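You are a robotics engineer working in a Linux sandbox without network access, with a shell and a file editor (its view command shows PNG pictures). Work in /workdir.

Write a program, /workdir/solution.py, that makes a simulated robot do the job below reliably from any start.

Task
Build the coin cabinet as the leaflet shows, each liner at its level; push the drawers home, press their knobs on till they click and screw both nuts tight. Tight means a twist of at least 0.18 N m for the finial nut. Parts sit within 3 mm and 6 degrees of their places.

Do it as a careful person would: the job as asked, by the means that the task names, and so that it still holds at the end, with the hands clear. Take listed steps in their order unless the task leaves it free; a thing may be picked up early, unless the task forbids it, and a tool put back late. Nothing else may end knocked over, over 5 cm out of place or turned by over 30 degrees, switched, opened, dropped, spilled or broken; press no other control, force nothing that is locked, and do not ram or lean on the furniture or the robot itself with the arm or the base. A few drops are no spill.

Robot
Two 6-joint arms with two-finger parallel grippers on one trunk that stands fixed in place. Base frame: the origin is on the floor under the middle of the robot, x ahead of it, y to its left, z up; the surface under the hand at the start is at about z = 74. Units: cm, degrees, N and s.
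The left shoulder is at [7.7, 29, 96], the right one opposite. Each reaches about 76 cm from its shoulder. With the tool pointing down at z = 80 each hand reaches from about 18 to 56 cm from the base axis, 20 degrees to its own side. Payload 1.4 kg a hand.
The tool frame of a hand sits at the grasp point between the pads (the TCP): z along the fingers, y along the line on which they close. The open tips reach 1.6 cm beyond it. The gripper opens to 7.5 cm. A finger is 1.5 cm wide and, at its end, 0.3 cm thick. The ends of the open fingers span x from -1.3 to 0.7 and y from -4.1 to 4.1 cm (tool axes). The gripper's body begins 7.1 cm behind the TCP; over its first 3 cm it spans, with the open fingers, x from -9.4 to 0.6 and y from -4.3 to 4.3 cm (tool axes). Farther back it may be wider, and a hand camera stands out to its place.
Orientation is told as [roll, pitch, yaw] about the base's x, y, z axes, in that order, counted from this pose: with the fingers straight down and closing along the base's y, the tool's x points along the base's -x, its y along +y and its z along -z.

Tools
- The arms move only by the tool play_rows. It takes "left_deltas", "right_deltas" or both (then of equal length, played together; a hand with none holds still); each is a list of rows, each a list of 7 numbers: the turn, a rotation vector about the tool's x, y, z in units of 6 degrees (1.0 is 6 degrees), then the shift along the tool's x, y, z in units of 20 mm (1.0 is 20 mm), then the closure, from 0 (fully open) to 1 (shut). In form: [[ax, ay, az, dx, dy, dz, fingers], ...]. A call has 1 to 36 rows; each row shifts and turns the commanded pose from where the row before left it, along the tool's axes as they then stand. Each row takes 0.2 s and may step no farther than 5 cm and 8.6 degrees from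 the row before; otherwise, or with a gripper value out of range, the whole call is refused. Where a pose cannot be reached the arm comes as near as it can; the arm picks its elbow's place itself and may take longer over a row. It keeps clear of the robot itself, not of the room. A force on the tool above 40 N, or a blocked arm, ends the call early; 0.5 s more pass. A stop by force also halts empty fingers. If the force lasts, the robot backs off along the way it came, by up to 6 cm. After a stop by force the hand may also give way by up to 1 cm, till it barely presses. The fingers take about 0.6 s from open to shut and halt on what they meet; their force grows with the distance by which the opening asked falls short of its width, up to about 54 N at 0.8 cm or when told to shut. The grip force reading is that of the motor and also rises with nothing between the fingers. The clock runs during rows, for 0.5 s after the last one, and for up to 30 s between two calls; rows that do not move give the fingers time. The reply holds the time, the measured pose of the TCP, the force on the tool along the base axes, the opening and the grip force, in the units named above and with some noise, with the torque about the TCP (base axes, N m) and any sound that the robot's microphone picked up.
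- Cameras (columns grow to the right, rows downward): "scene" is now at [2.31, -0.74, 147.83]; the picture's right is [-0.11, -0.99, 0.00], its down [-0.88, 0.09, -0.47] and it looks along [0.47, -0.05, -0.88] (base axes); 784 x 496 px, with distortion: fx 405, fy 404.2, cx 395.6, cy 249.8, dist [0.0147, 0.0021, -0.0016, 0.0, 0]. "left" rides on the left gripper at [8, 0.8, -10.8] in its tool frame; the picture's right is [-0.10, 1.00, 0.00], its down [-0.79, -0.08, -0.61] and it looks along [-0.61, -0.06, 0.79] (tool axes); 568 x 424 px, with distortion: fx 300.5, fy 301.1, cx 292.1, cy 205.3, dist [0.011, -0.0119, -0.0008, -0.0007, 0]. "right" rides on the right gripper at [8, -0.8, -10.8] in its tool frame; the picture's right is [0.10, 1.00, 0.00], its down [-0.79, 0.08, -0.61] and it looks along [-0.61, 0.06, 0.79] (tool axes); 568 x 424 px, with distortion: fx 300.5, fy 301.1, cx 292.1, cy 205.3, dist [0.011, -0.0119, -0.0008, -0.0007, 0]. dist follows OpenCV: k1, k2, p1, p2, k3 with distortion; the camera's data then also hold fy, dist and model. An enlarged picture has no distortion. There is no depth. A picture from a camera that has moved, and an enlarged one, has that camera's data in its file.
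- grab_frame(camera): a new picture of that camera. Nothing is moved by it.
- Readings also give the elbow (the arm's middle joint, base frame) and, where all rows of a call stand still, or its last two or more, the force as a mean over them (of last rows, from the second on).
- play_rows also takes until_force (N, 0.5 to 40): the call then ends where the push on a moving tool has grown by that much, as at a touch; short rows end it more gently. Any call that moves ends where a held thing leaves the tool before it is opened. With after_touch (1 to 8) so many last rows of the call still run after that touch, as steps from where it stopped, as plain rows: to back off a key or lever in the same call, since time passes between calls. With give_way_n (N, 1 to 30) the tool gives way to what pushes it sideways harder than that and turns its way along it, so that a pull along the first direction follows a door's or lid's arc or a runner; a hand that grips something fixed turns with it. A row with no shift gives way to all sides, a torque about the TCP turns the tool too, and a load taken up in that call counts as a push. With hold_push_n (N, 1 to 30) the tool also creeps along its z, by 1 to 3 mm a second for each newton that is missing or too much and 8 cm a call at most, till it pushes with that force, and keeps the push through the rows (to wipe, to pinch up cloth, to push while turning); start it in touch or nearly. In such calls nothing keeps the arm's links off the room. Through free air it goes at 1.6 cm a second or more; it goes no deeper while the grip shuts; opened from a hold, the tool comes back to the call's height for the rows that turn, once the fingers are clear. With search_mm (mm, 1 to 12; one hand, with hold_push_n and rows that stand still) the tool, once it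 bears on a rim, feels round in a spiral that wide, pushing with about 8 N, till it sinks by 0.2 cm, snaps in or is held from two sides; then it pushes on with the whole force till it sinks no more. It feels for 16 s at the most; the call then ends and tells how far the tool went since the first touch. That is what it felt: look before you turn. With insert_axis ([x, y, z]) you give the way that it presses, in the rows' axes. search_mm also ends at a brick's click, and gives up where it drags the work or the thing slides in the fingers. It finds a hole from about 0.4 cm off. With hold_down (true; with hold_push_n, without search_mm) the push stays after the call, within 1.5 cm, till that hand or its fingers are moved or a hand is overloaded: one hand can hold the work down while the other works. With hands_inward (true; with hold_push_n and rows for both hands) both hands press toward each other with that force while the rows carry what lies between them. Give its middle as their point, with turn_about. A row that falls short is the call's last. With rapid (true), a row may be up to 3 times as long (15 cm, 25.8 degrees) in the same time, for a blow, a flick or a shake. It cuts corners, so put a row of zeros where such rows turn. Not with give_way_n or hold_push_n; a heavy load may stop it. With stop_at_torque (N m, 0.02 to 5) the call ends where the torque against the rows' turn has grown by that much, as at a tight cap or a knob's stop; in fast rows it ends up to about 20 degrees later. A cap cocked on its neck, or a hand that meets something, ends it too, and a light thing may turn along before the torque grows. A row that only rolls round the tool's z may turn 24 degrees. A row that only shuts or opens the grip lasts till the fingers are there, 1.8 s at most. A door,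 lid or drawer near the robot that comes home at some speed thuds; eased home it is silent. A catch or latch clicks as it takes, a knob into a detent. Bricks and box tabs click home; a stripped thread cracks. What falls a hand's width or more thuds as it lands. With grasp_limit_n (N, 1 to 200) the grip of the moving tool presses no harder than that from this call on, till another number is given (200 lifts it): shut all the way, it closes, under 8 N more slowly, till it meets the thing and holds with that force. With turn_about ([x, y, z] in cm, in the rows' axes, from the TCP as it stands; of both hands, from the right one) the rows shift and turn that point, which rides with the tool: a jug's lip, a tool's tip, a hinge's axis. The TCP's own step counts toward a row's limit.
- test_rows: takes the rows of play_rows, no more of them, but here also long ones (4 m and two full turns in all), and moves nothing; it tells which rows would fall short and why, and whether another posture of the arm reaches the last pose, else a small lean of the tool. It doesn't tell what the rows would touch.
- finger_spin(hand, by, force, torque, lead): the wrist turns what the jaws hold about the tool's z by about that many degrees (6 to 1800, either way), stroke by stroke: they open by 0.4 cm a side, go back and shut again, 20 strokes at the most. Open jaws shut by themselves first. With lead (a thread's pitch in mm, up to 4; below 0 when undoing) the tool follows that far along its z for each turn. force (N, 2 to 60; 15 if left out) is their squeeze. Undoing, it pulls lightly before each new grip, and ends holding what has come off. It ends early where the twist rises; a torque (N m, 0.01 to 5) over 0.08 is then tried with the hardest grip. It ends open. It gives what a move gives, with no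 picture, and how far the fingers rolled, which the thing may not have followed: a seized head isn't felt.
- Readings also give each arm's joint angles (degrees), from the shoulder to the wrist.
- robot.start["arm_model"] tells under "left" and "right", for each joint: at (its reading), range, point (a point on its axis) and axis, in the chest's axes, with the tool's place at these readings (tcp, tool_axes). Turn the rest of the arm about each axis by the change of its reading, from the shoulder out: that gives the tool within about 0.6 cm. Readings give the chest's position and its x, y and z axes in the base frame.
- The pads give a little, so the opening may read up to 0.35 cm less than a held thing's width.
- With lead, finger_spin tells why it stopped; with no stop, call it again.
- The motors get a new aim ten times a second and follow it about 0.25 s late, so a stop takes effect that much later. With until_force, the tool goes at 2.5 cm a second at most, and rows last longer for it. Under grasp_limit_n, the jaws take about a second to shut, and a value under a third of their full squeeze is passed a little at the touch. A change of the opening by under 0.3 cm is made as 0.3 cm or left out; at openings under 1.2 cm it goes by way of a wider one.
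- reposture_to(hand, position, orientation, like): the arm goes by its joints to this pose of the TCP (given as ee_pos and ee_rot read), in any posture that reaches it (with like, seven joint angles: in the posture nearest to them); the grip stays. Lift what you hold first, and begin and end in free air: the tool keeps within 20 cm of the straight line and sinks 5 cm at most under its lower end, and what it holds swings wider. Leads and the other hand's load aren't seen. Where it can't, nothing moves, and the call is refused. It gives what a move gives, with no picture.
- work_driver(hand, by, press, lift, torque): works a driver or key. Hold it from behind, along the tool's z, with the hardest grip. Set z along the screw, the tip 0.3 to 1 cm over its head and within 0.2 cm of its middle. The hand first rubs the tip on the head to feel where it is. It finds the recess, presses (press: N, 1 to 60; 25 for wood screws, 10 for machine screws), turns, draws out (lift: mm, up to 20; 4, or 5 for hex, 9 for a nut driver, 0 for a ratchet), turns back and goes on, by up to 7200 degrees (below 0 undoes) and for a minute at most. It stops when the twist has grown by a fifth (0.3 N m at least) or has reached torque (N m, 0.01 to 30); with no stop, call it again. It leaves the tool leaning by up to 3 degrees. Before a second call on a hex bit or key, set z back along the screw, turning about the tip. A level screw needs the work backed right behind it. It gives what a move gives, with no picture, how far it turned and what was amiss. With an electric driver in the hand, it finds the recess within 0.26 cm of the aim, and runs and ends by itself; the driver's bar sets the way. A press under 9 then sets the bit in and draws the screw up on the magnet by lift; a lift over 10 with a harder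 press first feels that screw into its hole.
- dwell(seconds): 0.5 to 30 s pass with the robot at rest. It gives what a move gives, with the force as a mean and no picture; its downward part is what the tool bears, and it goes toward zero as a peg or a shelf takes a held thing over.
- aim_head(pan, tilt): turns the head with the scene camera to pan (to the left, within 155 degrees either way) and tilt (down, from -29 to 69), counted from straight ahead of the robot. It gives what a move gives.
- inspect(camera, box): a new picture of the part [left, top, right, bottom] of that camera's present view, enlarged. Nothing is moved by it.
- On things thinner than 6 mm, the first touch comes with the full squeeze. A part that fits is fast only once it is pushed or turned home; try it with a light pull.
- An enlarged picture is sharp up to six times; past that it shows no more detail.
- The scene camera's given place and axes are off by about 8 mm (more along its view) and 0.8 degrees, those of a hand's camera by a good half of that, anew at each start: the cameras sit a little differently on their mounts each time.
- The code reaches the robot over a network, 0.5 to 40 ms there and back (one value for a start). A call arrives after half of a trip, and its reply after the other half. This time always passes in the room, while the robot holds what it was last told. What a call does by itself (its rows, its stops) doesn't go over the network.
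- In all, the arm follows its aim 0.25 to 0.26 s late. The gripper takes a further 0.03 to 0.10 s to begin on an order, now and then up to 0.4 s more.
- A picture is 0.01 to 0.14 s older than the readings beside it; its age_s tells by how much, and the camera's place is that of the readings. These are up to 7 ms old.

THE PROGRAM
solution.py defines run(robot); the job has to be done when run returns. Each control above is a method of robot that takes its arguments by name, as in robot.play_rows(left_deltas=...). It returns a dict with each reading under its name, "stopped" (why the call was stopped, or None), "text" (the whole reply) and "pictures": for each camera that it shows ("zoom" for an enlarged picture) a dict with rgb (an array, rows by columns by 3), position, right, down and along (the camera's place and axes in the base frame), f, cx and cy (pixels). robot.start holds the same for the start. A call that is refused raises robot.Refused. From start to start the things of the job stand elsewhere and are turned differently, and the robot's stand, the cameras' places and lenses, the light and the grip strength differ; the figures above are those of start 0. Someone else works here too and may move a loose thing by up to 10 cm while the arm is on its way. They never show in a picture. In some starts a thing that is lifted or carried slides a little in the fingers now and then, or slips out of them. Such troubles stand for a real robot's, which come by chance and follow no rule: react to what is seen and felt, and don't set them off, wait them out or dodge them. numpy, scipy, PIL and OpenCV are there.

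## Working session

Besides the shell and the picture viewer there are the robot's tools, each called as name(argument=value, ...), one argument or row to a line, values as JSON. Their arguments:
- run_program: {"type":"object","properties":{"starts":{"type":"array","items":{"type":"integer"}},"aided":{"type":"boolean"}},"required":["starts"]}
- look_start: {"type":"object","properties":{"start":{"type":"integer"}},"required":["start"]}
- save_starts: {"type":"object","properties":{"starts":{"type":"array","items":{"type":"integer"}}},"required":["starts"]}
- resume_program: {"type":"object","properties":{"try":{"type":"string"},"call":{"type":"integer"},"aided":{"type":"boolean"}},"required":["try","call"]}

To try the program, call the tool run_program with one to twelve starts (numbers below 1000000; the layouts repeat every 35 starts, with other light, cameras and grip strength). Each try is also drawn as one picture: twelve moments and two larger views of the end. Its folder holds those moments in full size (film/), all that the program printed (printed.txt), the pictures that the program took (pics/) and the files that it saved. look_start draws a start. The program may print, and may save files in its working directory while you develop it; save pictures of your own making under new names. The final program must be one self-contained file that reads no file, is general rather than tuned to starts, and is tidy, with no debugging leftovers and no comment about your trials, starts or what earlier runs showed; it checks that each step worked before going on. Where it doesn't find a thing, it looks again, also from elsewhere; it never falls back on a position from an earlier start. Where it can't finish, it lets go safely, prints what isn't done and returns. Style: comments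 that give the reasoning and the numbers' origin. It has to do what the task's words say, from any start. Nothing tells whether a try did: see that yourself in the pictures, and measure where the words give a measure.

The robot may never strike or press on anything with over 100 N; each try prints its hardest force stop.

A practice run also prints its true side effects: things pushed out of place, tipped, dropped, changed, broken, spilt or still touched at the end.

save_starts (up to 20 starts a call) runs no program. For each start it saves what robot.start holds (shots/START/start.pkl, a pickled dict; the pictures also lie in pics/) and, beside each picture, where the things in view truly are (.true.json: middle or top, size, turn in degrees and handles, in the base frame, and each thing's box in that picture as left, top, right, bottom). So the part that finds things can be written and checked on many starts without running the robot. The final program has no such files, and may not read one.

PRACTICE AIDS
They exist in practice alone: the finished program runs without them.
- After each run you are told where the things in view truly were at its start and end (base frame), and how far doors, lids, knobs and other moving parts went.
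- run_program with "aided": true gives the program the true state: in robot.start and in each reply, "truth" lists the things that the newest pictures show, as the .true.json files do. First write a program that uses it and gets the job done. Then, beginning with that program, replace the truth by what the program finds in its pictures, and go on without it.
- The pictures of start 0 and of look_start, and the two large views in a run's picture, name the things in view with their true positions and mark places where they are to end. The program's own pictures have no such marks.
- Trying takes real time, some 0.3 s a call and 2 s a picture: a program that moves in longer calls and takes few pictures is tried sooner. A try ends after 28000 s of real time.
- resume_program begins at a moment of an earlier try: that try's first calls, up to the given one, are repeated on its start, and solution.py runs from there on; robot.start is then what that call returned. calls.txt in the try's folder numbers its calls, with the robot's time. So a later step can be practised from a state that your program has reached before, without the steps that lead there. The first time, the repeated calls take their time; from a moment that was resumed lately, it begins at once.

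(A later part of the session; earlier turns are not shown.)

```bash
cd /workdir; cat src/j_hands.py
```

```text
# ---------------------------------------------------------------------------
# Handling: taking a part, carrying it, feeding it into its seat and letting go
# ---------------------------------------------------------------------------
PARK = np.array([10.0, -30, 95, 80, 0, 0])     # the hand is high, close in and out of the head's view
NUDGED = spread((0.15, 0.15, 0.005), (0.03, 0.03, 0.7))      # the doubt in a thing that may have been touched
# The pads fix a held part's place across the fingers; it may slide and swivel between them.
IN_HAND, SLID = spread((0.25, 0.08, 0.25), (0.7, 2.5, 0.7)), spread((0.9, 0.1, 0.9), (1, 10, 1))


class Seat:
    """Where a part goes, and how.

    where() gives its pose from what was last seen of the hosts, a dict of their doubts. It comes in
    against out, a direction in that pose's frame, and meets something that has to fit at each
    of the gates (cm from home). It is let go at one of the shorts (cm from home), after it has
    been lowered by sink.
    """

    def __init__(self, where, hosts=None, gates=(), out=EZ, shorts=(0,), air=1.0, sink=0.0):
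        self.where, self.hosts, self.gates, self.out, self.shorts = where, hosts or {}, gates, out, shorts
        self.hover, self.sink = max(gates, default=0.3) + air, sink

    def pose(self, depth, twin):
        return self.where() @ pose(depth * self.out) @ twin

    def depth(self, part):
        return at(inv(self.where()), part.world[:3, 3]) @ self.out

    def outward(self):
        return self.where()[:3, :3] @ self.out

    def stops(self, kind):
        return [Stop(self.pose(short, S), self.outward() * (self.hover - short), 0.15 * short, S, short)
                for S in twins(kind) for short in self.shorts]

    def off(self, part, short=0):
        """How far the worst corner of the part lies from its place; for a round part, the worst end."""
        points = part.shape.corners * ((0, 0, 1) if isinstance(part.shape, Turned) else 1)
        places = [at(shifted(self.pose(short, S), -self.sink * EZ), points) for S in twins(part.kind)]
        return np.linalg.norm(places - at(part.world, points), axis=2).max(1).min()


class Hands(Bench):
    def __init__(self, robot):
        super().__init__(robot)
        self.grips = grip_table()

    def travel(self, arm, goal, must=True):
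        """Go to the posture through free air. Returns whether there was a way."""
        cargo = upright = None
        if arm.held:
            cargo = np.vstack([skin(p, arm.tool.T) for p in self.parts if arm.tool in p.lineage()])
            upright = arm.held.T[:3, 2] if arm.held.kind == 'drawer' else None
        way = arm.route(goal, self.obstacles(arm.tool), arm.opening, cargo, upright)
        if way is None and must:
            raise Trouble(f'the {arm.name} arm has no free way')
        if way is None:
            return False
        arm.follow(way[1:], 12 if arm.held else 18)
        log('travel', arm.name, len(way) - 1, 'legs to', arm.tool.T[:3, 3], goal.round(), 'lag', arm.aim - arm.q)  #DBG
        return True

    def park(self, arm):
        goal = PARK * (arm.side, 1, 1, 1, 1, 1)
        if np.abs(arm.q - goal).max() > 4:
            self.travel(arm, goal)

    def get_bearings(self, arm, tray):
        """The readings are some degrees off; views of the tray from well above it show by how much."""
        for yaw, lean in ((0, 0), (-50 * arm.side, 20)):
            R = rot(EZ, yaw) @ rot(EY, 180 + 10 - lean)
            self.travel(arm, arm.reach(pose((min(tray.T[0, 3] - 6, 38), np.clip(tray.T[1, 3], -34, 34), 97), R)))
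            if not self.look([arm], {}):
                raise Trouble(f'the {arm.name} hand does not recognise its tray')
        log('errors', arm.errors[:6] * (1, 1, 1, 57, 57, 57), arm.errors[6:])  #DBG

    def best_opening(self, arm, part, T, grip):
        """The opening that leaves the fingers most room as they come to the pose T or leave it."""
        q, width = arm.reach([drawn_back(T, d) for d in spaced(0, grip.back, 1)]), grip.width
        bodies = self.obstacles(part) if isinstance(part.shape, Turned) else self.obstacles()
        spares = np.minimum([SPARE, 0.55, 0.7, 0.9], (FULL_OPENING - width) / 2)
        room = [min(arm.room(q, bodies, width + 2 * s, wary=False).min(), s) + 0.1 * s for s in spares]
        return width + 2 * spares[np.argmax(room)]

    def see_loose(self, arm, part):
        """Measure a part that lies before the hand."""
        around = at(part.world, corners(part.shape.bounds[0] - 1, part.shape.bounds[1] + 1))
        close = around if isinstance(part.shape, Turned) else None
        return self.look([arm], {part: spread((0.3, 0.3, 0.05), (0.5, 0.5, 2.5))}, around, close)

    def close_on(self, arm, part, grip, hold, force=200):
        """Bring the fingers round the part, by sight, and shut them. hold() is the hand's pose for that."""
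        def short(distance):
            return drawn_back(hold(), distance)

        opening = self.best_opening(arm, part, hold(), grip)
        arm.open_to(opening)
        self.travel(arm, arm.reach(short(grip.back)))
        for _ in range(3):
            if not self.see_loose(arm, part):
                raise Trouble(f'the {part.name} is not where it was')
            far = arm.miss(short(grip.back), TIPS) > 0.8
            arm.settle(short(grip.back), within=0.2, tries=2)
            if not far:
                break
        arm.slide(short(0.4))
        arm.settle(hold(), within=0.1, tries=4)
        log(' at grip, miss', gap(arm.tool.T, hold()) * (1, 1, 1, 57, 57, 57), 'opening %.2f' % opening)  #DBG
        arm.open_to(0, grasp_limit_n=force)
        log(' closed', arm.opening, gap(arm.tool.T, hold()) * (1, 1, 1, 57, 57, 57))  #DBG
        if not max(grip.width - (0.4 if force == 200 else 1), grip.width / 3) < arm.opening < grip.width + 0.3:
            arm.open_to(opening)
            arm.slide(short(grip.back))
            raise Trouble(f'the fingers missed the {part.name}')

    def take(self, part, move):
        arm, grip, stop = move.arm, move.grip, move.start
        part.T = part.T @ stop.twin
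        log('TAKE', part.name, arm.name, 'score %.1f' % move.score, 'tcp', grip.T[:3, 3], 'z', grip.T[:3, 2], 'x', grip.T[:3, 0], 'to', move.end.T[:3, 3], round(yaw_of(move.end.T)))  #DBG
        self.park(arm.other)
        self.close_on(arm, part, grip, lambda: part.world @ grip.T)
        part.attach(arm.tool)
        arm.held, arm.grip = part, grip
        # The pads have squared the part up; only its place along them and its swivel stay as they were.
        off = part.T @ grip.T
        part.T = pose(off[:3, 3] * (1, 0, 1), rot(EY, math.degrees(rotvec(off)[1]))) @ inv(grip.T)
        arm.slide(shifted(arm.tool.T, stop.out + 0.3 * EZ), 4)
        self.check_grip(arm)

    def play_both(self, aims):
        """Run both arms through as many aims. Returns why they were stopped, if they were."""
        for i in range(0, len(aims[0]), 36):
            rows = {arm.name + '_deltas': arm.rows(own[i:i + 36]) for arm, own in zip(self.arms, aims)}
            if stopped := self.left.heed(self.robot.play_rows(**rows)):
                self.right.aim = self.right.q
                return stopped
        return None

    def carry_plinth(self, goal, height):
        """Lift the plinth by both rods, since it would swing round one, and set it down at the goal.

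        The hands hold the rods at the height and keep their bearing; the rods roll between the pads.
        """
        plinth, lift = self.plinth, 3.5 * EZ
        midway = nudged(plinth.T, gap(goal, plinth.T) / 2)
        holds = []
        for arm in self.arms:
            rod = (0, arm.side * math.copysign(ROD_Y, midway[1, 1]), height)
            grips = [Grip(pose(R=rot(EZ, -arm.side * heading) @ rot(EY, 90 + dip)), 0.5, 0, 3.3)
                     for heading in range(10, 81, 10) for dip in (15, 30, 45)]
            stops = [Stop(pose(at(T, rod)), lift) for T in (plinth.T, midway, goal)]
            grip = best_grip([arm], stops, grips, self.obstacles(plinth))[1]
            holds.append(lambda T, rod=rod, grip=grip: pose(at(T, rod)) @ grip.T)
            self.close_on(arm, plinth, grip, lambda: holds[-1](plinth.T))
        lags = np.zeros((2, 3))
        for way in ([plinth.T, shifted(plinth.T, lift), shifted(goal, lift)], [shifted(goal, lift), shifted(goal, -0.5 * EZ)]):
            way = [T for A, B in zip(way, way[1:]) for T in line(A, B, 0.9)]
            stopped = self.play_both([arm.reach([shifted(hold(T), lag * min(1, (i + 1) / 3)) for i, T in enumerate(way)])
                                      for arm, hold, lag in zip(self.arms, holds, lags)])
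            if stopped:
                break
            # The load pulls the hands off their aims; that is made up for on the way down.
            lags[:, :2] = np.mean([(hold(way[-1]) - arm.tool.T)[:2, 3] for arm, hold in zip(self.arms, holds)], 0)
        log(' carried', *[gap(a.tool.T, h(goal)) * (1, 1, 1, 57, 57, 57) for a, h in zip(self.arms, holds)], [a.opening for a in self.arms])  #DBG
        # Where the hands have got to tells where the plinth is, also if they were stopped on the way.
        left, right = (arm.tool.T[:3, 3] for arm in self.arms)
        along = (left - right) * np.sign(midway[1, 1])
        plinth.T = flat_pose(*(left + right)[:2] / 2, TABLE_Z, math.degrees(math.atan2(-along[0], along[1])))
        for arm in self.arms:
            if stopped:
                arm.slide(shifted(arm.tool.T, (TABLE_Z + height - arm.tool.T[2, 3]) * EZ), 3)
            arm.relax()
        for arm in self.arms:
            arm.open_to(3)
            arm.slide(drawn_back(arm.tool.T, 4))
        if not self.look(self.arms, {plinth: 9 * NUDGED}, at(plinth.T, plinth.shape.corners)):
            raise Trouble('the plinth is not seen where it was set down')

    def check_grip(self, arm):
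        if not arm.holds():
            part, arm.held = arm.held, None
            part.attach(None)
            part.found = False
            raise Trouble(f'the {part.name} has slipped out')

    def spots(self, part, barred=()):
        """Free, level places between and on the trays where the part can wait, clear of the barred bodies."""
        frame, stops, lo, hi = self.between, [], *part.shape.bounds
        period = 180 if len(twins(part.kind)) == 2 else 360
        for x, y in itertools.product(np.arange(-16, 17, 4), np.arange(-56, 41, 4)):
            point = at(frame, (x, y, 0))
            level = self.level_at(point)
            for yaw in range(0, 360 if part.kind != 'nut' else 181, 30):
                T = lying(*point[:2], level, yaw) if part.kind == 'knob' else \
                    flat_pose(*point[:2], level, yaw) @ pose(-(lo + hi) / 2 * (1, 1, 0))
                outline = at(T, corners(lo - 0.7, hi + 0.7))
                if all(self.level_at(c) == level for c in outline[::2]) and at(inv(frame), outline)[:, 0].min() > -20.5:
                    stops.append(Stop(T, 1.5 * EZ, 0.01 * abs(y), np.eye(4)))
        balls = skin(part, part.world)
        others = [b for b in self.obstacles(part) if b not in (self.fixtures['table'], *self.trays.values())]
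        room = clearance(placed(balls, np.array([s.T for s in stops])), balls[:, 3], others + self.holders + list(barred))
        return [s for s, r in zip(stops, room) if r > 1.0]

    def set_aside(self, part, spots):
        move = self.plan(part, spots, list) if spots else None
        if move is None:
            raise Trouble(f'there is no place to set the {part.name} aside')
        self.take(part, move)
        self.set_down(move.arm, move.end)

    def best_stop(self, arm, stops):
        """The stop that the arm serves best with the grip that it has, or None."""
        score = ease(arm, stops, [Grip(inv(arm.held.T), arm.grip.width, 0, arm.grip.back)], self.obstacles(arm.tool))[:, 0]
        return stops[score.argmax()] if np.isfinite(score.max()) else None

    def plan(self, part, ends, spots):
        return best_move(self.arms, self.grips[part.kind], pick_stops(part), ends, self.obstacles(part), spots)

    def set_down(self, arm, spot):
        self.put(arm, Seat(lambda: spot.T, out=spot.T[2, :3]), Stop(spot.T, spot.out, twin=spot.twin, short=0), None)

    def fetch(self, part, seat):
        """Get the part into a hand that can take it to the seat. Returns that arm and its stop there."""
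        for _ in range(3):
            arm, spot = next((a for a in self.arms if a.held is part), None), None
            ends = seat.stops(part.kind)
            if arm is None:
                move = self.plan(part, ends, lambda: self.spots(part))
                if move is None:
                    raise Trouble(f'no hand can bring the {part.name} to its place')
                self.take(part, move)
                arm, spot = move.arm, None if move.end in ends else move.end
            if spot is None:
                end = self.best_stop(arm, seat.stops(part.kind))
                if end is not None:
                    return arm, end
                spot = self.best_stop(arm, self.spots(part))
                if spot is None:
                    raise Trouble(f'there is no place to change the grip on the {part.name}')
            self.set_down(arm, spot)
        raise Trouble(f'no grip on the {part.name} suits its place')

    def watch(self, arm, point, subjects, postures):
        """Bring the free hand's camera to where it sees the point from another side than the head does.

        The subjects should show round the point, and the other arm needs room at each of its postures.
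        """
        turns = [rot(EZ, azimuth) @ rot(EY, 90 + dip) @ rot(EZ, roll)
                 for azimuth in range(-120, 121, 15) for dip in (10, 30, 50, 70) for roll in range(0, 360, 45)]
        # These places in the tool's frame show in the free half of the picture, well beyond the fingertips.
        T = np.array([pose(point, R) @ pose(-np.array(p)) for R in turns for p in ((0, 0, 7), (-2, 0, 11), (-4, 0, 16))])
        q, slack = arm.backward(T)
        eyes = at_many(T, arm.camera.T[:3, 3])
        sine = np.linalg.norm(np.cross(unit(point - eyes), unit(point - self.head.T[:3, 3])), axis=1)
        score = sine - 0.02 * np.linalg.norm(point - eyes, axis=1) - 0.0005 * np.abs(q - arm.q).sum(1)
        order = [k for k in np.argsort(-score) if slack[k] > 8 and sine[k] > 0.5][:400]
        worker, here = arm.other, arm.other.q
        for worker.q in postures + [here]:
            worker.tool.T = worker.forward(worker.q)[1]
            order = [k for k, room in zip(order, arm.room(q[order], self.obstacles(), FULL_OPENING)) if room > 1.25] if order else []
        centres, radii = worker.balls()
        marks = [at(s.world, s.shape.outline(at(inv(s.world), point + EZ))[0]) for s in subjects]
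        marks = [m[np.argsort(np.linalg.norm(m - point, axis=1))[:300:6]] for m in marks]

        def shown(eye, points):
            rays = unit(points - eye)
            along = np.clip((centres - eye) @ rays.T, 0, np.linalg.norm(points - eye, axis=1))
            cut = (np.linalg.norm(eye + along[..., None] * rays - centres[:, None], axis=2) < radii[:, None]).any(0)
            return np.mean(~cut & ~hidden(points, eye, self.things()))

        order = sorted(order[:90], key=lambda k: -score[k] - 0.4 * sum(math.log(shown(eyes[k], m) + 0.02) for m in marks))
        arm.open_to(FULL_OPENING)
        for k in order[:3]:
            log(' watch', arm.name, 'from', eyes[k] - point, 'sine %.2f' % sine[k], [round(shown(eyes[k], m), 2) for m in marks])  #DBG
            if self.travel(arm, q[k], must=False):
                return True
        return False

    def nose(self, part, seat, twin):
        """The corners of the end that goes in first, in the part's frame."""
        return part.shape.corners[np.argsort(part.shape.corners @ (twin[:3, :3].T @ seat.out))[:4]]

    def see_held(self, arms, seat, points):
        """Measure the held part against its hosts, with a close look at these points of it."""
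        self.check_grip(arms[0])
        part = arms[0].held
        around = at(part.world, corners(points.min(0) - 2, points.max(0) + 2))
        if not (self.look(arms, {**seat.hosts, part: IN_HAND}, around, around if isinstance(part.shape, Turned) else None)
                or self.measure(arms, {**{host: 9 * doubt for host, doubt in seat.hosts.items()}, part: SLID})):
            raise Trouble(f'the {part.name} or its place is not seen')

    def line_up(self, arms, seat, twin, within):
        """Hold the part just clear of its seat and square to it, by sight."""
        arm, part = arms[0], arms[0].held
        for _ in range(4):
            self.see_held(arms, seat, self.nose(part, seat, twin))
            goal, points = seat.pose(seat.hover, twin) @ inv(part.T), at(part.T, self.nose(part, seat, twin))
            miss = arm.miss(goal, points)
            log('  line up: miss %.2f' % miss, gap(part.world, seat.pose(seat.hover, twin)) * (1, 1, 1, 57, 57, 57))  #DBG
            arm.settle(goal, points, within, 3)
            if miss < 3 * within:
                break

    def astray(self, arm, seat, twin):
        """How far the held part's nose lies beside its way in, at the worst corner."""
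        part = arm.held
        return arm.miss(seat.pose(seat.depth(part), twin) @ inv(part.T), at(part.T, self.nose(part, seat, twin)))

    def step(self, arm, seat, twin, stride, steer):
        """Move the held part in by the stride and take out the share steer of its sideways error."""
        part = arm.held
        now = seat.depth(part)
        here, *ahead = arm.reach([seat.pose(d, twin) @ inv(part.T) for d in spaced(now, now - stride, 1)])
        arm.play(arm.paced(arm.aim + ahead - here + steer * (here - arm.q), 4))
        log('   step %.2f -> %.2f astray %.2f' % (stride, seat.depth(part), self.astray(arm, seat, twin)), gap(inv(seat.where()) @ part.world, inv(seat.where()) @ seat.pose(seat.depth(part), twin)) * (1, 1, 1, 57, 57, 57), 'lag', (arm.aim - arm.q).round(1), 'F', arm.force)  #DBG
        self.check_grip(arm)
        return now - seat.depth(part)

    def feed(self, arm, seat, twin, depth, stride, steer, patience):
        """Move the held part in to the depth. Returns False if something stops it.

        patience is by how many cm the part may fall behind its steps; 0.1 cm is 2 to 3 N downward.
        Sideways the arm is softer, and both the steps and the patience grow with that.
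        """
        owed, scale = 0.0, np.clip(arm.softness(seat.outward(), arm.tool.T[:3, 3]) / 0.1, 1, 3)
        while (left := seat.depth(arm.held) - depth) > 0.04:
            asked = min(stride * math.sqrt(scale), left + 0.02 + owed)
            owed = max(0, owed + asked - self.step(arm, seat, twin, asked, steer))
            if owed > patience * scale:
                return False
        return True

    def wiggle(self, arm, seat, twin, radius):
        """Rub the part round on what stops it, in three widening turns, until it sinks in."""
        part = arm.held
        now = seat.depth(part)
        nose = at(part.world, self.nose(part, seat, twin).mean(0))
        push = arm.lead(-2.5 * seat.outward(), nose)
        # The arm is stiff upward, so a level seat gets half the radius that way.
        sideways = seat.where()[:3, 1]
        across = np.cross(seat.outward(), sideways) * (1, 1, 0.5)
        for shares in np.linspace(0, 1, 36).reshape(3, 12):
            poses = []
            for share in shares:
                angle, r = 6 * np.pi * share, radius * (0.4 + 0.6 * share)
                T = seat.where() @ pose(now * seat.out, rot(seat.out, 3 * r * math.sin(1.6 * angle))) @ twin @ inv(part.T)
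                poses.append(shifted(T, r * (math.cos(angle) * across + math.sin(angle) * sideways)))
            # While the joints keep moving, their friction cancels out: the spiral needs no lead but the push.
            arm.play(arm.reach(poses) + push)
            log('   wiggle %.2f: %.2f' % (radius, seat.depth(part)), gap(inv(seat.where()) @ part.world, inv(seat.where()) @ seat.pose(seat.depth(part), twin)) * (1, 1, 1, 57, 57, 57), 'lag', (arm.aim - arm.q).round(1), 'F', arm.force)  #DBG
            if now - seat.depth(part) > 0.15:
                break
        arm.play(arm.paced([arm.reach(seat.pose(seat.depth(part), twin) @ inv(part.T)) + push], 4))

    def pass_gate(self, arm, seat, twin, gate, steer):
        """Ease the part through a place where it has to fit. Returns whether it went through."""
        beyond = max(gate - 0.6, gate / 2)
        for radius in (0.6, 0.9, 1.2, None):
            if self.feed(arm, seat, twin, beyond, 0.17, steer, 0.3 if radius == 0.6 else 0.4):
                return True
            if radius:
                self.wiggle(arm, seat, twin, radius)
        return False

    def feed_in(self, arm, seat, stop):
        """Take the part from its hover through the gates and home. Returns whether it got there."""
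        part, twin = arm.held, stop.twin
        first = max(seat.gates, default=0)
        # The joints take up their play on the way down; the last errors go just above the first gate.
        self.feed(arm, seat, twin, first + 0.3, 0.25, 0.7, 1.2)
        for _ in range(5 * bool(seat.gates)):
            if self.astray(arm, seat, twin) > 0.08 and seat.depth(part) > first + 0.05:
                self.step(arm, seat, twin, 0.02, 0.7)
        for gate in seat.gates:
            if gate < first and not self.feed(arm, seat, twin, gate + 0.25, 0.8, 0.2, 0.7):
                return False
            if not self.pass_gate(arm, seat, twin, gate, 0.3 if gate == first else 0):
                return False
        self.feed(arm, seat, twin, stop.short + 0.3, 0.8, 0.3 * bool(seat.sink), 0.7)
        # A part that goes all the way is fed on until it bears on its seat.
        self.feed(arm, seat, twin, stop.short or -0.6, 0.17, 0, 0.25)
        if seat.depth(part) > stop.short + 0.3:
            return False
        if seat.sink:
            rest = shifted(seat.pose(seat.depth(part), np.eye(4)), -seat.sink * EZ)
            self.feed(arm, Seat(lambda: rest), twin, 0, 0.25, 0, 0.6)
        return True

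    def let_go(self, arm, host):
        part = arm.held
        arm.relax()
        part.attach(host)
        arm.held = None
        arm.open_to(self.best_opening(arm, part, arm.tool.T, arm.grip))
        arm.slide(drawn_back(arm.tool.T, arm.grip.back + 0.3))

    def looks_home(self, arms, seat, stop):
        """A host that slid away under the push would have felt the same as a part that went in."""
        part = arms[0].held
        self.see_held(arms, seat, part.shape.corners)
        log('  fed in: off %.2f' % seat.off(part, stop.short))  #DBG
        return seat.off(part, stop.short) < 0.55

    def put(self, arm, seat, stop, host, finish=None):
        """Carry the held part to its seat, feed it in and let go. finish() fastens it or checks on it before that."""
        part, twin, arms = arm.held, stop.twin, [arm]
        log('PUT', part.name, arm.name, seat.where()[:3, 3], stop.short)  #DBG
        self.travel(arm, arm.reach(seat.pose(seat.hover + 0.3, twin) @ inv(part.T)))
        if seat.gates:
            way = [seat.pose(d, twin) @ inv(part.T) for d in spaced(seat.hover, stop.short, 5)]
            mouth = at(seat.pose(seat.gates[0], twin), self.nose(part, seat, twin).mean(0))
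            if self.watch(arm.other, mouth, [part, *seat.hosts], list(arm.reach(way + [drawn_back(way[-1], arm.grip.back)]))):
                arms.append(arm.other)
        for _ in range(4):
            self.line_up(arms, seat, twin, 0.12 if seat.gates else 0.3)
            arm.heard = ''
            if self.feed_in(arm, seat, stop) and (finish is None or finish(arms, seat, stop)):
                break
            arm.relax()
            arm.slide(shifted(arm.tool.T, seat.outward() * (seat.hover + 0.3 - seat.depth(part))), 4)
        else:
            raise Trouble(f'the {part.name} does not go in')
        self.let_go(arm, host)
        if not self.look(arms, {**seat.hosts, part: spread(0.15, 1)}, at(part.world, part.shape.corners)):
            raise Trouble(f'the {part.name} is not seen in its place')
        log(' placed', part.name, 'off %.2f' % seat.off(part, stop.short), gap(inv(seat.where()) @ part.world, inv(seat.where()) @ seat.pose(stop.short, twin)) * (1, 1, 1, 57, 57, 57))  #DBG

    def push(self, body, point, seat, beyond, doubt):
        """Push the body into its seat, and try to by beyond, with the fingertips at this point of its front."""
        def see():
            if not self.look([arm], {**seat.hosts, body: doubt}, at(body.world, body.shape.corners)):
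                raise Trouble(f'the {body.name} is not seen')

        def move_to(T):
            body.T = T if body.parent is None else inv(body.parent.world) @ T

        # The room is judged with the body at home and the fingers a little short of it.
        now, way_out = body.world, seat.outward() * (seat.depth(body) + 1)
        move_to(seat.where())
        try:
            arm, grip = best_grip(self.arms, [Stop(seat.pose(0.4, pose(point)), way_out)], pokes(), self.obstacles())
        finally:
            move_to(now)
        poke = pose(point) @ grip.T
        self.park(arm.other)
        arm.open_to(grip.width + 2 * SPARE)
        self.travel(arm, arm.reach(seat.pose(seat.depth(body) + 1.3, poke)))
        see()
        arm.settle(seat.pose(seat.depth(body) + 0.6, poke), within=0.2, tries=2)
        arm.slide(seat.pose(0.3, poke), 3)
        arm.settle(seat.pose(-beyond, poke), within=0.08, tries=4)
        log(' pushed', gap(arm.tool.T, seat.pose(0, poke)) * (1, 1, 1, 57, 57, 57), arm.force)  #DBG
        arm.relax()
        arm.slide(seat.pose(2.5, poke))
        move_to(seat.where())
        see()
```

```bash
cd /workdir; cat src/0_head.py src/a_math.py src/b_parts.py; cat src/y_run.py dev/prelude.py
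```

```text
"""Builds the coin cabinet with two soft arms, guided by the head's and the hands' cameras."""
import contextlib
import itertools
import math
import re
import pickle, sys, time  #DBG

import cv2
import numpy as np
from scipy.linalg import block_diag
from scipy.optimize import linear_sum_assignment
from scipy.spatial.distance import cdist
from scipy.spatial.transform import Rotation
# ---------------------------------------------------------------------------
# Poses are 4 x 4 matrices in cm; angles that people read are in degrees.
# ---------------------------------------------------------------------------
EX, EY, EZ = np.eye(3)


def unit(v):
    v = np.asarray(v, float)
    return v / np.linalg.norm(v, axis=-1, keepdims=True)


def turn(vector):
    """Rotation matrix of a rotation vector in radians."""
    return cv2.Rodrigues(np.asarray(vector, float))[0]


def rot(axis, degrees):
    return turn(np.asarray(axis, float) * math.radians(degrees))


def shortest_turn(a, b):
    """The rotation that takes the unit vector a to b."""
    axis = np.cross(a, b)
    return turn(unit(axis + 1e-12) * math.atan2(np.linalg.norm(axis), a @ b))


def rotvec(R):
    return Rotation.from_matrix(R[:3, :3]).as_rotvec()


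def pose(p=(0, 0, 0), R=None):
    T = np.eye(4)
    T[:3, 3] = p
    if R is not None:
        T[:3, :3] = R
    return T


def flat_pose(x, y, z, yaw):
    return pose((x, y, z), rot(EZ, yaw))


def inv(T):
    return pose(-T[:3, :3].T @ T[:3, 3], T[:3, :3].T)


def at(T, points):
    return np.asarray(points, float) @ T[:3, :3].T + T[:3, 3]


def shifted(T, v):
    """One pose or many, moved by v in the parent's axes."""
    T = np.array(T)
    T[..., :3, 3] += v
    return T


def nudged(T, twist):
    """T shifted by twist[:3] and turned about its own origin by twist[3:], in its parent's axes."""
    return pose(T[:3, 3] + twist[:3], turn(twist[3:]) @ T[:3, :3])


def gap(A, B):
    """The twist for which nudged(B, twist) is A."""
    return np.r_[A[:3, 3] - B[:3, 3], rotvec(A[:3, :3] @ B[:3, :3].T)]


def apart(A, B):
    """Distance (cm) and angle (degrees) between two poses."""
    d = gap(A, B)
    return np.linalg.norm(d[:3]), math.degrees(np.linalg.norm(d[3:]))


def yaw_of(T):
    return math.degrees(math.atan2(T[1, 0], T[0, 0]))


def wrap(angle, period=360.0):
    return (angle + period / 2) % period - period / 2


def spread(shift, angle):
    """Covariance of a twist from its standard deviations in cm and degrees."""
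    return np.diag(np.r_[np.broadcast_to(shift, 3), np.radians(np.broadcast_to(angle, 3))] ** 2)


def box_distance(points, lo, hi):
    """Signed distance of points (n, 3) from boxes (m, 3), as (n, m)."""
    d = np.maximum(lo - points[:, None], points[:, None] - hi)
    return np.linalg.norm(np.maximum(d, 0), axis=2) + np.minimum(d.max(2), 0)


def corners(lo, hi):
    return np.array(list(itertools.product(*zip(lo, hi))))


def spaced(a, b, step):
    """Evenly spaced values from a to b, both included, at most step apart."""
    return np.linspace(a, b, math.ceil(np.linalg.norm(np.subtract(b, a)) / step) + 1)
# ---------------------------------------------------------------------------
# Shapes
# ---------------------------------------------------------------------------
EDGE_NOISE = 0.4    # pixels
SHAPE_ERROR = 0.025  # cm
PIXEL_CENTRE = -0.5


class Shape:
    """Boxes that hide and collide, and edges that a camera can see."""
    step = 0.2   # cm between the samples along an edge

    def __init__(self):
        self.lo, self.hi = np.zeros((0, 3)), np.zeros((0, 3))
        self.points, self.along = np.zeros((0, 3)), np.zeros((0, 3))
        self.rods = []

    def solid(self, xs, ys, zs):
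        span = np.sort([xs, ys, zs], axis=1)
        self.lo, self.hi = np.vstack([self.lo, span[:, 0]]), np.vstack([self.hi, span[:, 1]])
        self.bounds = self.lo.min(0), self.hi.max(0)
        self.corners = corners(*self.bounds)

    def edge(self, a, b):
        a, b = np.array(a, float), np.array(b, float)
        length = np.linalg.norm(b - a)
        n = int(round(length, 1) / self.step + 0.5) - 1
        if n > 0:
            self.points = np.vstack([self.points, np.linspace(a, b, n + 2)[1:-1]])
            self.along = np.vstack([self.along, np.tile((b - a) / length, (n, 1))])

    def frame(self, xs, ys, zs):
        """The edges of a box or, where one span is a single number, of a rectangle."""
        spans = [np.atleast_1d(s) for s in (xs, ys, zs)]
        for k in range(3):
            if len(spans[k]) == 2:
                for corner in itertools.product(*[s[:1] if i == k else s for i, s in enumerate(spans)]):
                    self.edge(corner, [spans[k][1] if i == k else c for i, c in enumerate(corner)])

    def block(self, xs, ys, zs):
        self.solid(xs, ys, zs)
        self.frame(xs, ys, zs)

    def ring(self, centre, radius, axis=2):
        u, v = np.eye(3)[(axis + 1) % 3], np.eye(3)[(axis + 2) % 3]
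        a = np.linspace(0, 2 * np.pi, max(16, int(2 * np.pi * radius / self.step)), endpoint=False)[:, None]
        self.points = np.vstack([self.points, centre + radius * (np.cos(a) * u + np.sin(a) * v)])
        self.along = np.vstack([self.along, np.cos(a) * v - np.sin(a) * u])

    def rod(self, a, b, radius):
        """A round bar; its two contours depend on where it is seen from."""
        a, b = np.array(a, float), np.array(b, float)
        n = max(3, int(round(np.linalg.norm(b - a), 1) / self.step))
        self.rods.append((np.linspace(a, b, n), unit(b - a), radius))

    def outline(self, eye):
        points, along = [self.points], [self.along]
        for line, axis, radius in self.rods:
            side = unit(np.cross(axis, eye - line[0]))
            points += [line + radius * side, line - radius * side]
            along += [np.tile(axis, (2 * len(line), 1))]
        return np.vstack(points), np.vstack(along)


class Turned(Shape):
    """A round part, from its profile of (z, radius) points; only its contour is trusted, as brass glints."""
    step = 0.06

    def __init__(self, profile, boxes):
        super().__init__()
        self.profile = np.array(profile, float)
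        for radius, zs in boxes:
            self.solid(both(radius), both(radius), zs)

    def outline(self, eye):
        z, r = self.profile.T
        dz, dr = np.diff(z), np.diff(r)
        # A band of the profile faces the eye within this angle of the eye's bearing.
        limit = (r[:-1] * dz + dr * (eye[2] - z[:-1])) / np.maximum(math.hypot(*eye[:2]) * dz, 1e-9)
        half = np.arccos(np.clip(limit, -1, 1))
        corners = np.array([(k, half[i]) for i in range(len(dz)) for k in (i, i + 1)])
        path = np.c_[z[corners[:, 0].astype(int)], r[corners[:, 0].astype(int)], corners[:, 1]]
        samples = []
        for a, b in zip(path, path[1:]):
            if a[2] == b[2] and a[2] in (0, np.pi):
                continue
            n = max(1, round(math.hypot(*(b - a)[:2], a[1] * (b[2] - a[2])) / self.step))
            samples += [(a + (b - a) * (i + 0.5) / n, b - a) for i in range(n) if np.abs(b - a).max() > 1e-6]
        (height, radius, angle), (up, out, around) = np.array(samples).transpose(1, 2, 0)
        points, along = [], []
        for hand in (-1, 1):
            bearing = math.atan2(eye[1], eye[0]) + hand * angle
            radial = np.c_[np.cos(bearing), np.sin(bearing), 0 * bearing]
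            points.append(radius[:, None] * radial + height[:, None] * EZ)
            along.append(out[:, None] * radial + (hand * around * radius)[:, None] * np.cross(EZ, radial) + up[:, None] * EZ)
        points, along = np.vstack(points), unit(np.vstack(along) + 1e-9)
        ray = points[:, None] + np.linspace(0.1, 3, 20)[:, None] * unit(eye - points)[:, None]
        inside = np.hypot(ray[..., 0], ray[..., 1]) < np.interp(ray[..., 2], z, r, 0, 0) - 0.02
        shown = ~inside.any(1)
        return points[shown], along[shown]


def both(x):
    return -x, x


# The kit, measured in the cameras' pictures. Each part's frame lies under its middle, with x
# toward the cabinet's back and y to the left as it is built in; the plinth's frame is the cabinet's.
TABLE_Z, TRAY_HEIGHT, TOP_REST = 74.0, 0.8, 1.6
PLINTH_HEIGHT, ROD_Y, ROD_TIP = 1.68, 6.5, 15.9
SIDE_FOOT, SIDE_HEIGHT, RAIL_TOPS = 1.38, 12.0, (3.33, 6.14, 8.95)
TOP_FOOT, TOP_THICKNESS = SIDE_FOOT + SIDE_HEIGHT, 1.17
DRAWER_FRONT, DRAWER_LEVELS = -5.46, (PLINTH_HEIGHT,) + tuple(SIDE_FOOT + z for z in RAIL_TOPS)
DRAWER_LENGTH, DRAWER_WALL, LINER_SEAT = 9.57, 1.2, (4.94, 0, 0.36)
KNOB_HOLE, PIN_LENGTH = 1.32, 0.7
WELL_RADII = {'green': 0.95, 'red': 1.01, 'blue': 1.12, 'orange': 1.28}


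def plinth_shape():
    s = Shape()
    s.block(both(6.6), both(8.5), (0, PLINTH_HEIGHT))
    s.frame(-6.68, both(2.22), (0.27, 1.45))
    for k in both(1):
        s.frame(both(5.59), (k * 5.76, k * 7.3), PLINTH_HEIGHT)
        s.rod((0, k * ROD_Y, PLINTH_HEIGHT + 0.3), (0, k * ROD_Y, ROD_TIP - 0.4), 0.24)
        s.solid(both(0.16), (k * ROD_Y - 0.16, k * ROD_Y + 0.16), (PLINTH_HEIGHT, ROD_TIP))
    return s


def side_shape(inward):
    s = Shape()
    s.block(both(5.5), both(0.66), (0, SIDE_HEIGHT))
    s.ring((0, 0, SIDE_HEIGHT), 0.35)
    proud = (inward * 0.66, inward * 1.22)
    for z in RAIL_TOPS:
        s.block((-5.42, 4.12), proud, (z - 0.3, z))
    for strip in ((4.12, 4.5), (5.12, 5.49)):
        s.block(strip, proud, (0.53, SIDE_HEIGHT - 0.53))
    return s


def back_shape():
    s = Shape()
    s.block(both(0.25), both(5.75), (0, 11.5))
    return s


def drawer_shape():
    """Its frame lies under the middle of the front face."""
    s = Shape()
    s.block((0, 0.79), both(5.74), (0, 2.3))
    s.ring((0, 0, KNOB_HOLE), 0.34, 0)
    s.frame((0.79, 9.57), both(5.73), (0, 1.2))
    s.frame((0.79, 9.09), both(5.22), (0.36, 1.2))
    s.solid((0.79, 9.57), both(5.73), (0, 0.36))
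    s.solid((9.09, 9.57), both(5.73), (0, 1.2))
    for k in both(1):
        s.solid((0.79, 9.57), (k * 5.22, k * 5.73), (0, 1.2))
    return s


def liner_shape(well):
    s = Shape()
    s.block(both(4.05), both(5.1), (0, 0.55))
    s.block(both(0.21), both(1.35), (0.55, 1.8))
    for x, y in itertools.product(both(2.2), (-3.3, 0, 3.3)):
        s.ring((x, y, 0.55), well)
    return s


def top_shape():
    s = Shape()
    s.block(both(6.1), both(8.0), (0, TOP_THICKNESS))
    s.block((-2.76, 1.1), both(2.96), (TOP_THICKNESS, 2.4))
    s.frame((4.48, 5.08), both(4.54), TOP_THICKNESS)
    for y in both(ROD_Y):
        s.ring((0, y, TOP_THICKNESS), 0.35)
    return s


def board_shape():
    s = Shape()
    s.block(both(0.3), both(4.5), (0, 4.0))
    s.frame(-0.31, both(3.65), (1.69, 3.6))
    return s


def tray_shape(half_width, holders):
    s = Shape()
    s.block(both(17.24), both(half_width), (0, TRAY_HEIGHT))
    s.frame(both(16.77), both(half_width - 0.47), TRAY_HEIGHT)
    for xs, ys, height in holders:
        s.block(xs, ys, (TRAY_HEIGHT, TRAY_HEIGHT + height))
    return s


def slab(xs, ys, zs):
    s = Shape()
    s.solid(xs, ys, zs)
    return s


KNOB_HOLDERS = [(-14.0 + 5.2 * i, -13.22) for i in range(4)]
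SHAPES = {
    'plinth': plinth_shape(), 'left side': side_shape(-1), 'right side': side_shape(1), 'back': back_shape(),
    'drawer': drawer_shape(), 'top': top_shape(), 'board': board_shape(),
    **{colour: liner_shape(well) for colour, well in WELL_RADII.items()},
    # A knob's frame lies where its pin leaves it, with z away from the pin.
    'knob': Turned([(-0.7, 0), (-0.7, 0.29), (-0.63, 0.35), (0, 0.35), (0, 0.7), (0.4, 0.9), (1.5, 0.9), (1.8, 0.6), (1.8, 0)],
                   [(0.3, (-0.7, 0)), (0.8, (0, 1.8))]),
    'nut': Turned([(0, 0), (0, 1.3), (1.6, 1.3), (1.6, 1.24), (1.95, 1.02), (2.25, 0.58), (2.42, 0)],
                  [(1.15, (0, 1.8)), (0.7, (1.8, 2.4))]),
    'left tray': tray_shape(15.5, [((8.55, 11.45), (2.85, 15.15), 0.3), ((8.55, 11.45), (-15.15, -2.85), 0.3),
                                   ((14.38, 16.02), both(6.49), 2.3)]),
    'right tray': tray_shape(15.97, [((14.3, 16.2), (-14.73, -4.35), 1.1)]
                             + [((x - 1.02, x + 1.02), (y - 1.02, y + 1.02), 0.68) for x, y in KNOB_HOLDERS]),
}
# The top lies on battens.
SHAPES['right tray'].solid((4.9, 16.7), (-0.6, 15.0), (TRAY_HEIGHT, TOP_REST - 0.05))
def run(robot):
    job, resume = dev_job(robot)
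    for name, step in job.steps():
        if resume and name != resume:
            continue
        resume = None
        checkpoint(job, name)
        if name == STOP:
            return
        try:
            step()
        except Exception:
            log(traceback.format_exc())
            print('failed at', name, traceback.format_exc()[-200:])
            return
    checkpoint(job, 'end')
import os, traceback, glob, copy
np.set_printoptions(precision=2, suppress=True, linewidth=200)
_log = open('dbg.txt', 'w'); _t0 = time.time(); _snaps = [0]
def log(*a):
    _log.write(' '.join(map(str, a)) + '\n'); _log.flush()
def _draw(view, bodies, blockers):
    im = view.rgb[..., ::-1].copy(); im[view.usable == 0] = im[view.usable == 0] // 4 * 3 + np.uint8([40, 0, 0])
    for b in bodies:
        t = Trace(view, b, blockers, 4)
        if not t.count: continue
        way, w = t.match(1.0)
        for p, a, c in zip(t.pixels, way, w):
            cv2.circle(im, tuple(int(v) for v in np.rint(p * 16)), 12, (0, 255, 0) if abs(a) < 1.2 and c > 0.15 else (255, 0, 255), -1, cv2.LINE_AA, 4)
    return im
def snap(views, seen, things):
    _snaps[0] += 1
    if SNAPS:
        os.makedirs('s', exist_ok=True)
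        ims = [_draw(v, seen, things) for v in views]; h = max(i.shape[0] for i in ims)
        cv2.imwrite('s/%03d.jpg' % _snaps[0], np.hstack([np.pad(i, ((0, h - i.shape[0]), (0, 0), (0, 0))) for i in ims]), [1, 88])
    return '#%d c%d' % (_snaps[0], _R.calls)
class Counted:
    def __init__(s, robot): s.r = robot; s.calls = 0; s.start = robot.start; s.Refused = robot.Refused; s.last = None
    def __getattr__(s, name):
        f = getattr(s.r, name)
        def call(**k):
            out = f(**k); s.calls += 1
            if name not in ('grab_frame', 'inspect'):
                s.last = out
                extra = {n: v for n, v in out.items() if n not in s.start and not n.endswith('mean force') and n not in ('truth',) and 'joints allow' not in n}
                if out['stopped'] or extra: log('      REPLY', name, out['stopped'], extra)
            return out
        return call
class _P(pickle.Pickler):
    def persistent_id(s, o):
        if isinstance(o, Counted): return 'robot'
        for k, v in SHAPES.items():
            if o is v: return 'shape ' + k
        if isinstance(o, Body) or isinstance(o, Shape) or isinstance(o, Limb) or isinstance(o, View) or isinstance(o, Bench): pass
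    def reducer_override(s, o):
        if isinstance(o, type) and globals().get(o.__name__) is o and o.__module__ == __name__: return _cls, (o.__name__,)
        if isinstance(o, View): return _view, (cv2.imencode('.jpg', o.rgb, [1, 97])[1], cv2.imencode('.png', o.usable)[1]), {k: v for k, v in o.__dict__.items() if k not in ('rgb', 'tone', 'usable')}
        return NotImplemented
import types
_m = types.ModuleType('_devmod'); sys.modules['_devmod'] = _m
def _cls(name): return globals()[name]
_cls.__module__ = '_devmod'; _m._cls = _cls
def _view(rgb, usable):
    v = View.__new__(View); v.rgb = cv2.imdecode(rgb, 1); v.usable = cv2.imdecode(usable, 0)
    v.tone = np.log(cv2.GaussianBlur(v.rgb.astype(np.float32), (0, 0), 0.7) + 25.0); return v
_view.__module__ = '_devmod'; _m._view = _view
def dump(job, *args):
    if SNAPS:
        os.makedirs('s', exist_ok=True); keep = job.grips; job.grips = None
        _P(open('s/%03d.pkl' % (_snaps[0] + 1), 'wb')).dump((job, args)); job.grips = keep
class _U(pickle.Unpickler):
    def persistent_load(s, k): return _R if k == 'robot' else SHAPES[k[6:]]
def checkpoint(job, name):
    keep = job.grips, getattr(job, 'views', None); job.grips = job.views = None
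    _P(open('ck_%s.pkl' % name.replace(' ', '_'), 'wb')).dump((job, _R.calls))
    job.grips, job.views = keep
    log('=== CHECKPOINT', name, 'call', _R.calls, 'real %.0f' % (time.time() - _t0), 't', _R.last and _R.last['t'])
def dev_job(robot):
    global _R
    _R = Counted(robot)
    if not RESUME: return Job(_R), None
    job, _R.calls = _U(open(RESUME, 'rb')).load(); job.grips = grip_table()
    job.fixtures['wall'].shape = slab(both(70), (-60, -32), (0, 100))
    for a in job.arms: a.heard = ''
    if not hasattr(job, 'homes'):
        job.note_trays()
        for h, t in zip(job.holders, job.trays.values()): h.T, h.parent = np.eye(4), t
    return job, RESTEP or os.path.basename(RESUME)[3:-4].replace('_', ' ')
```

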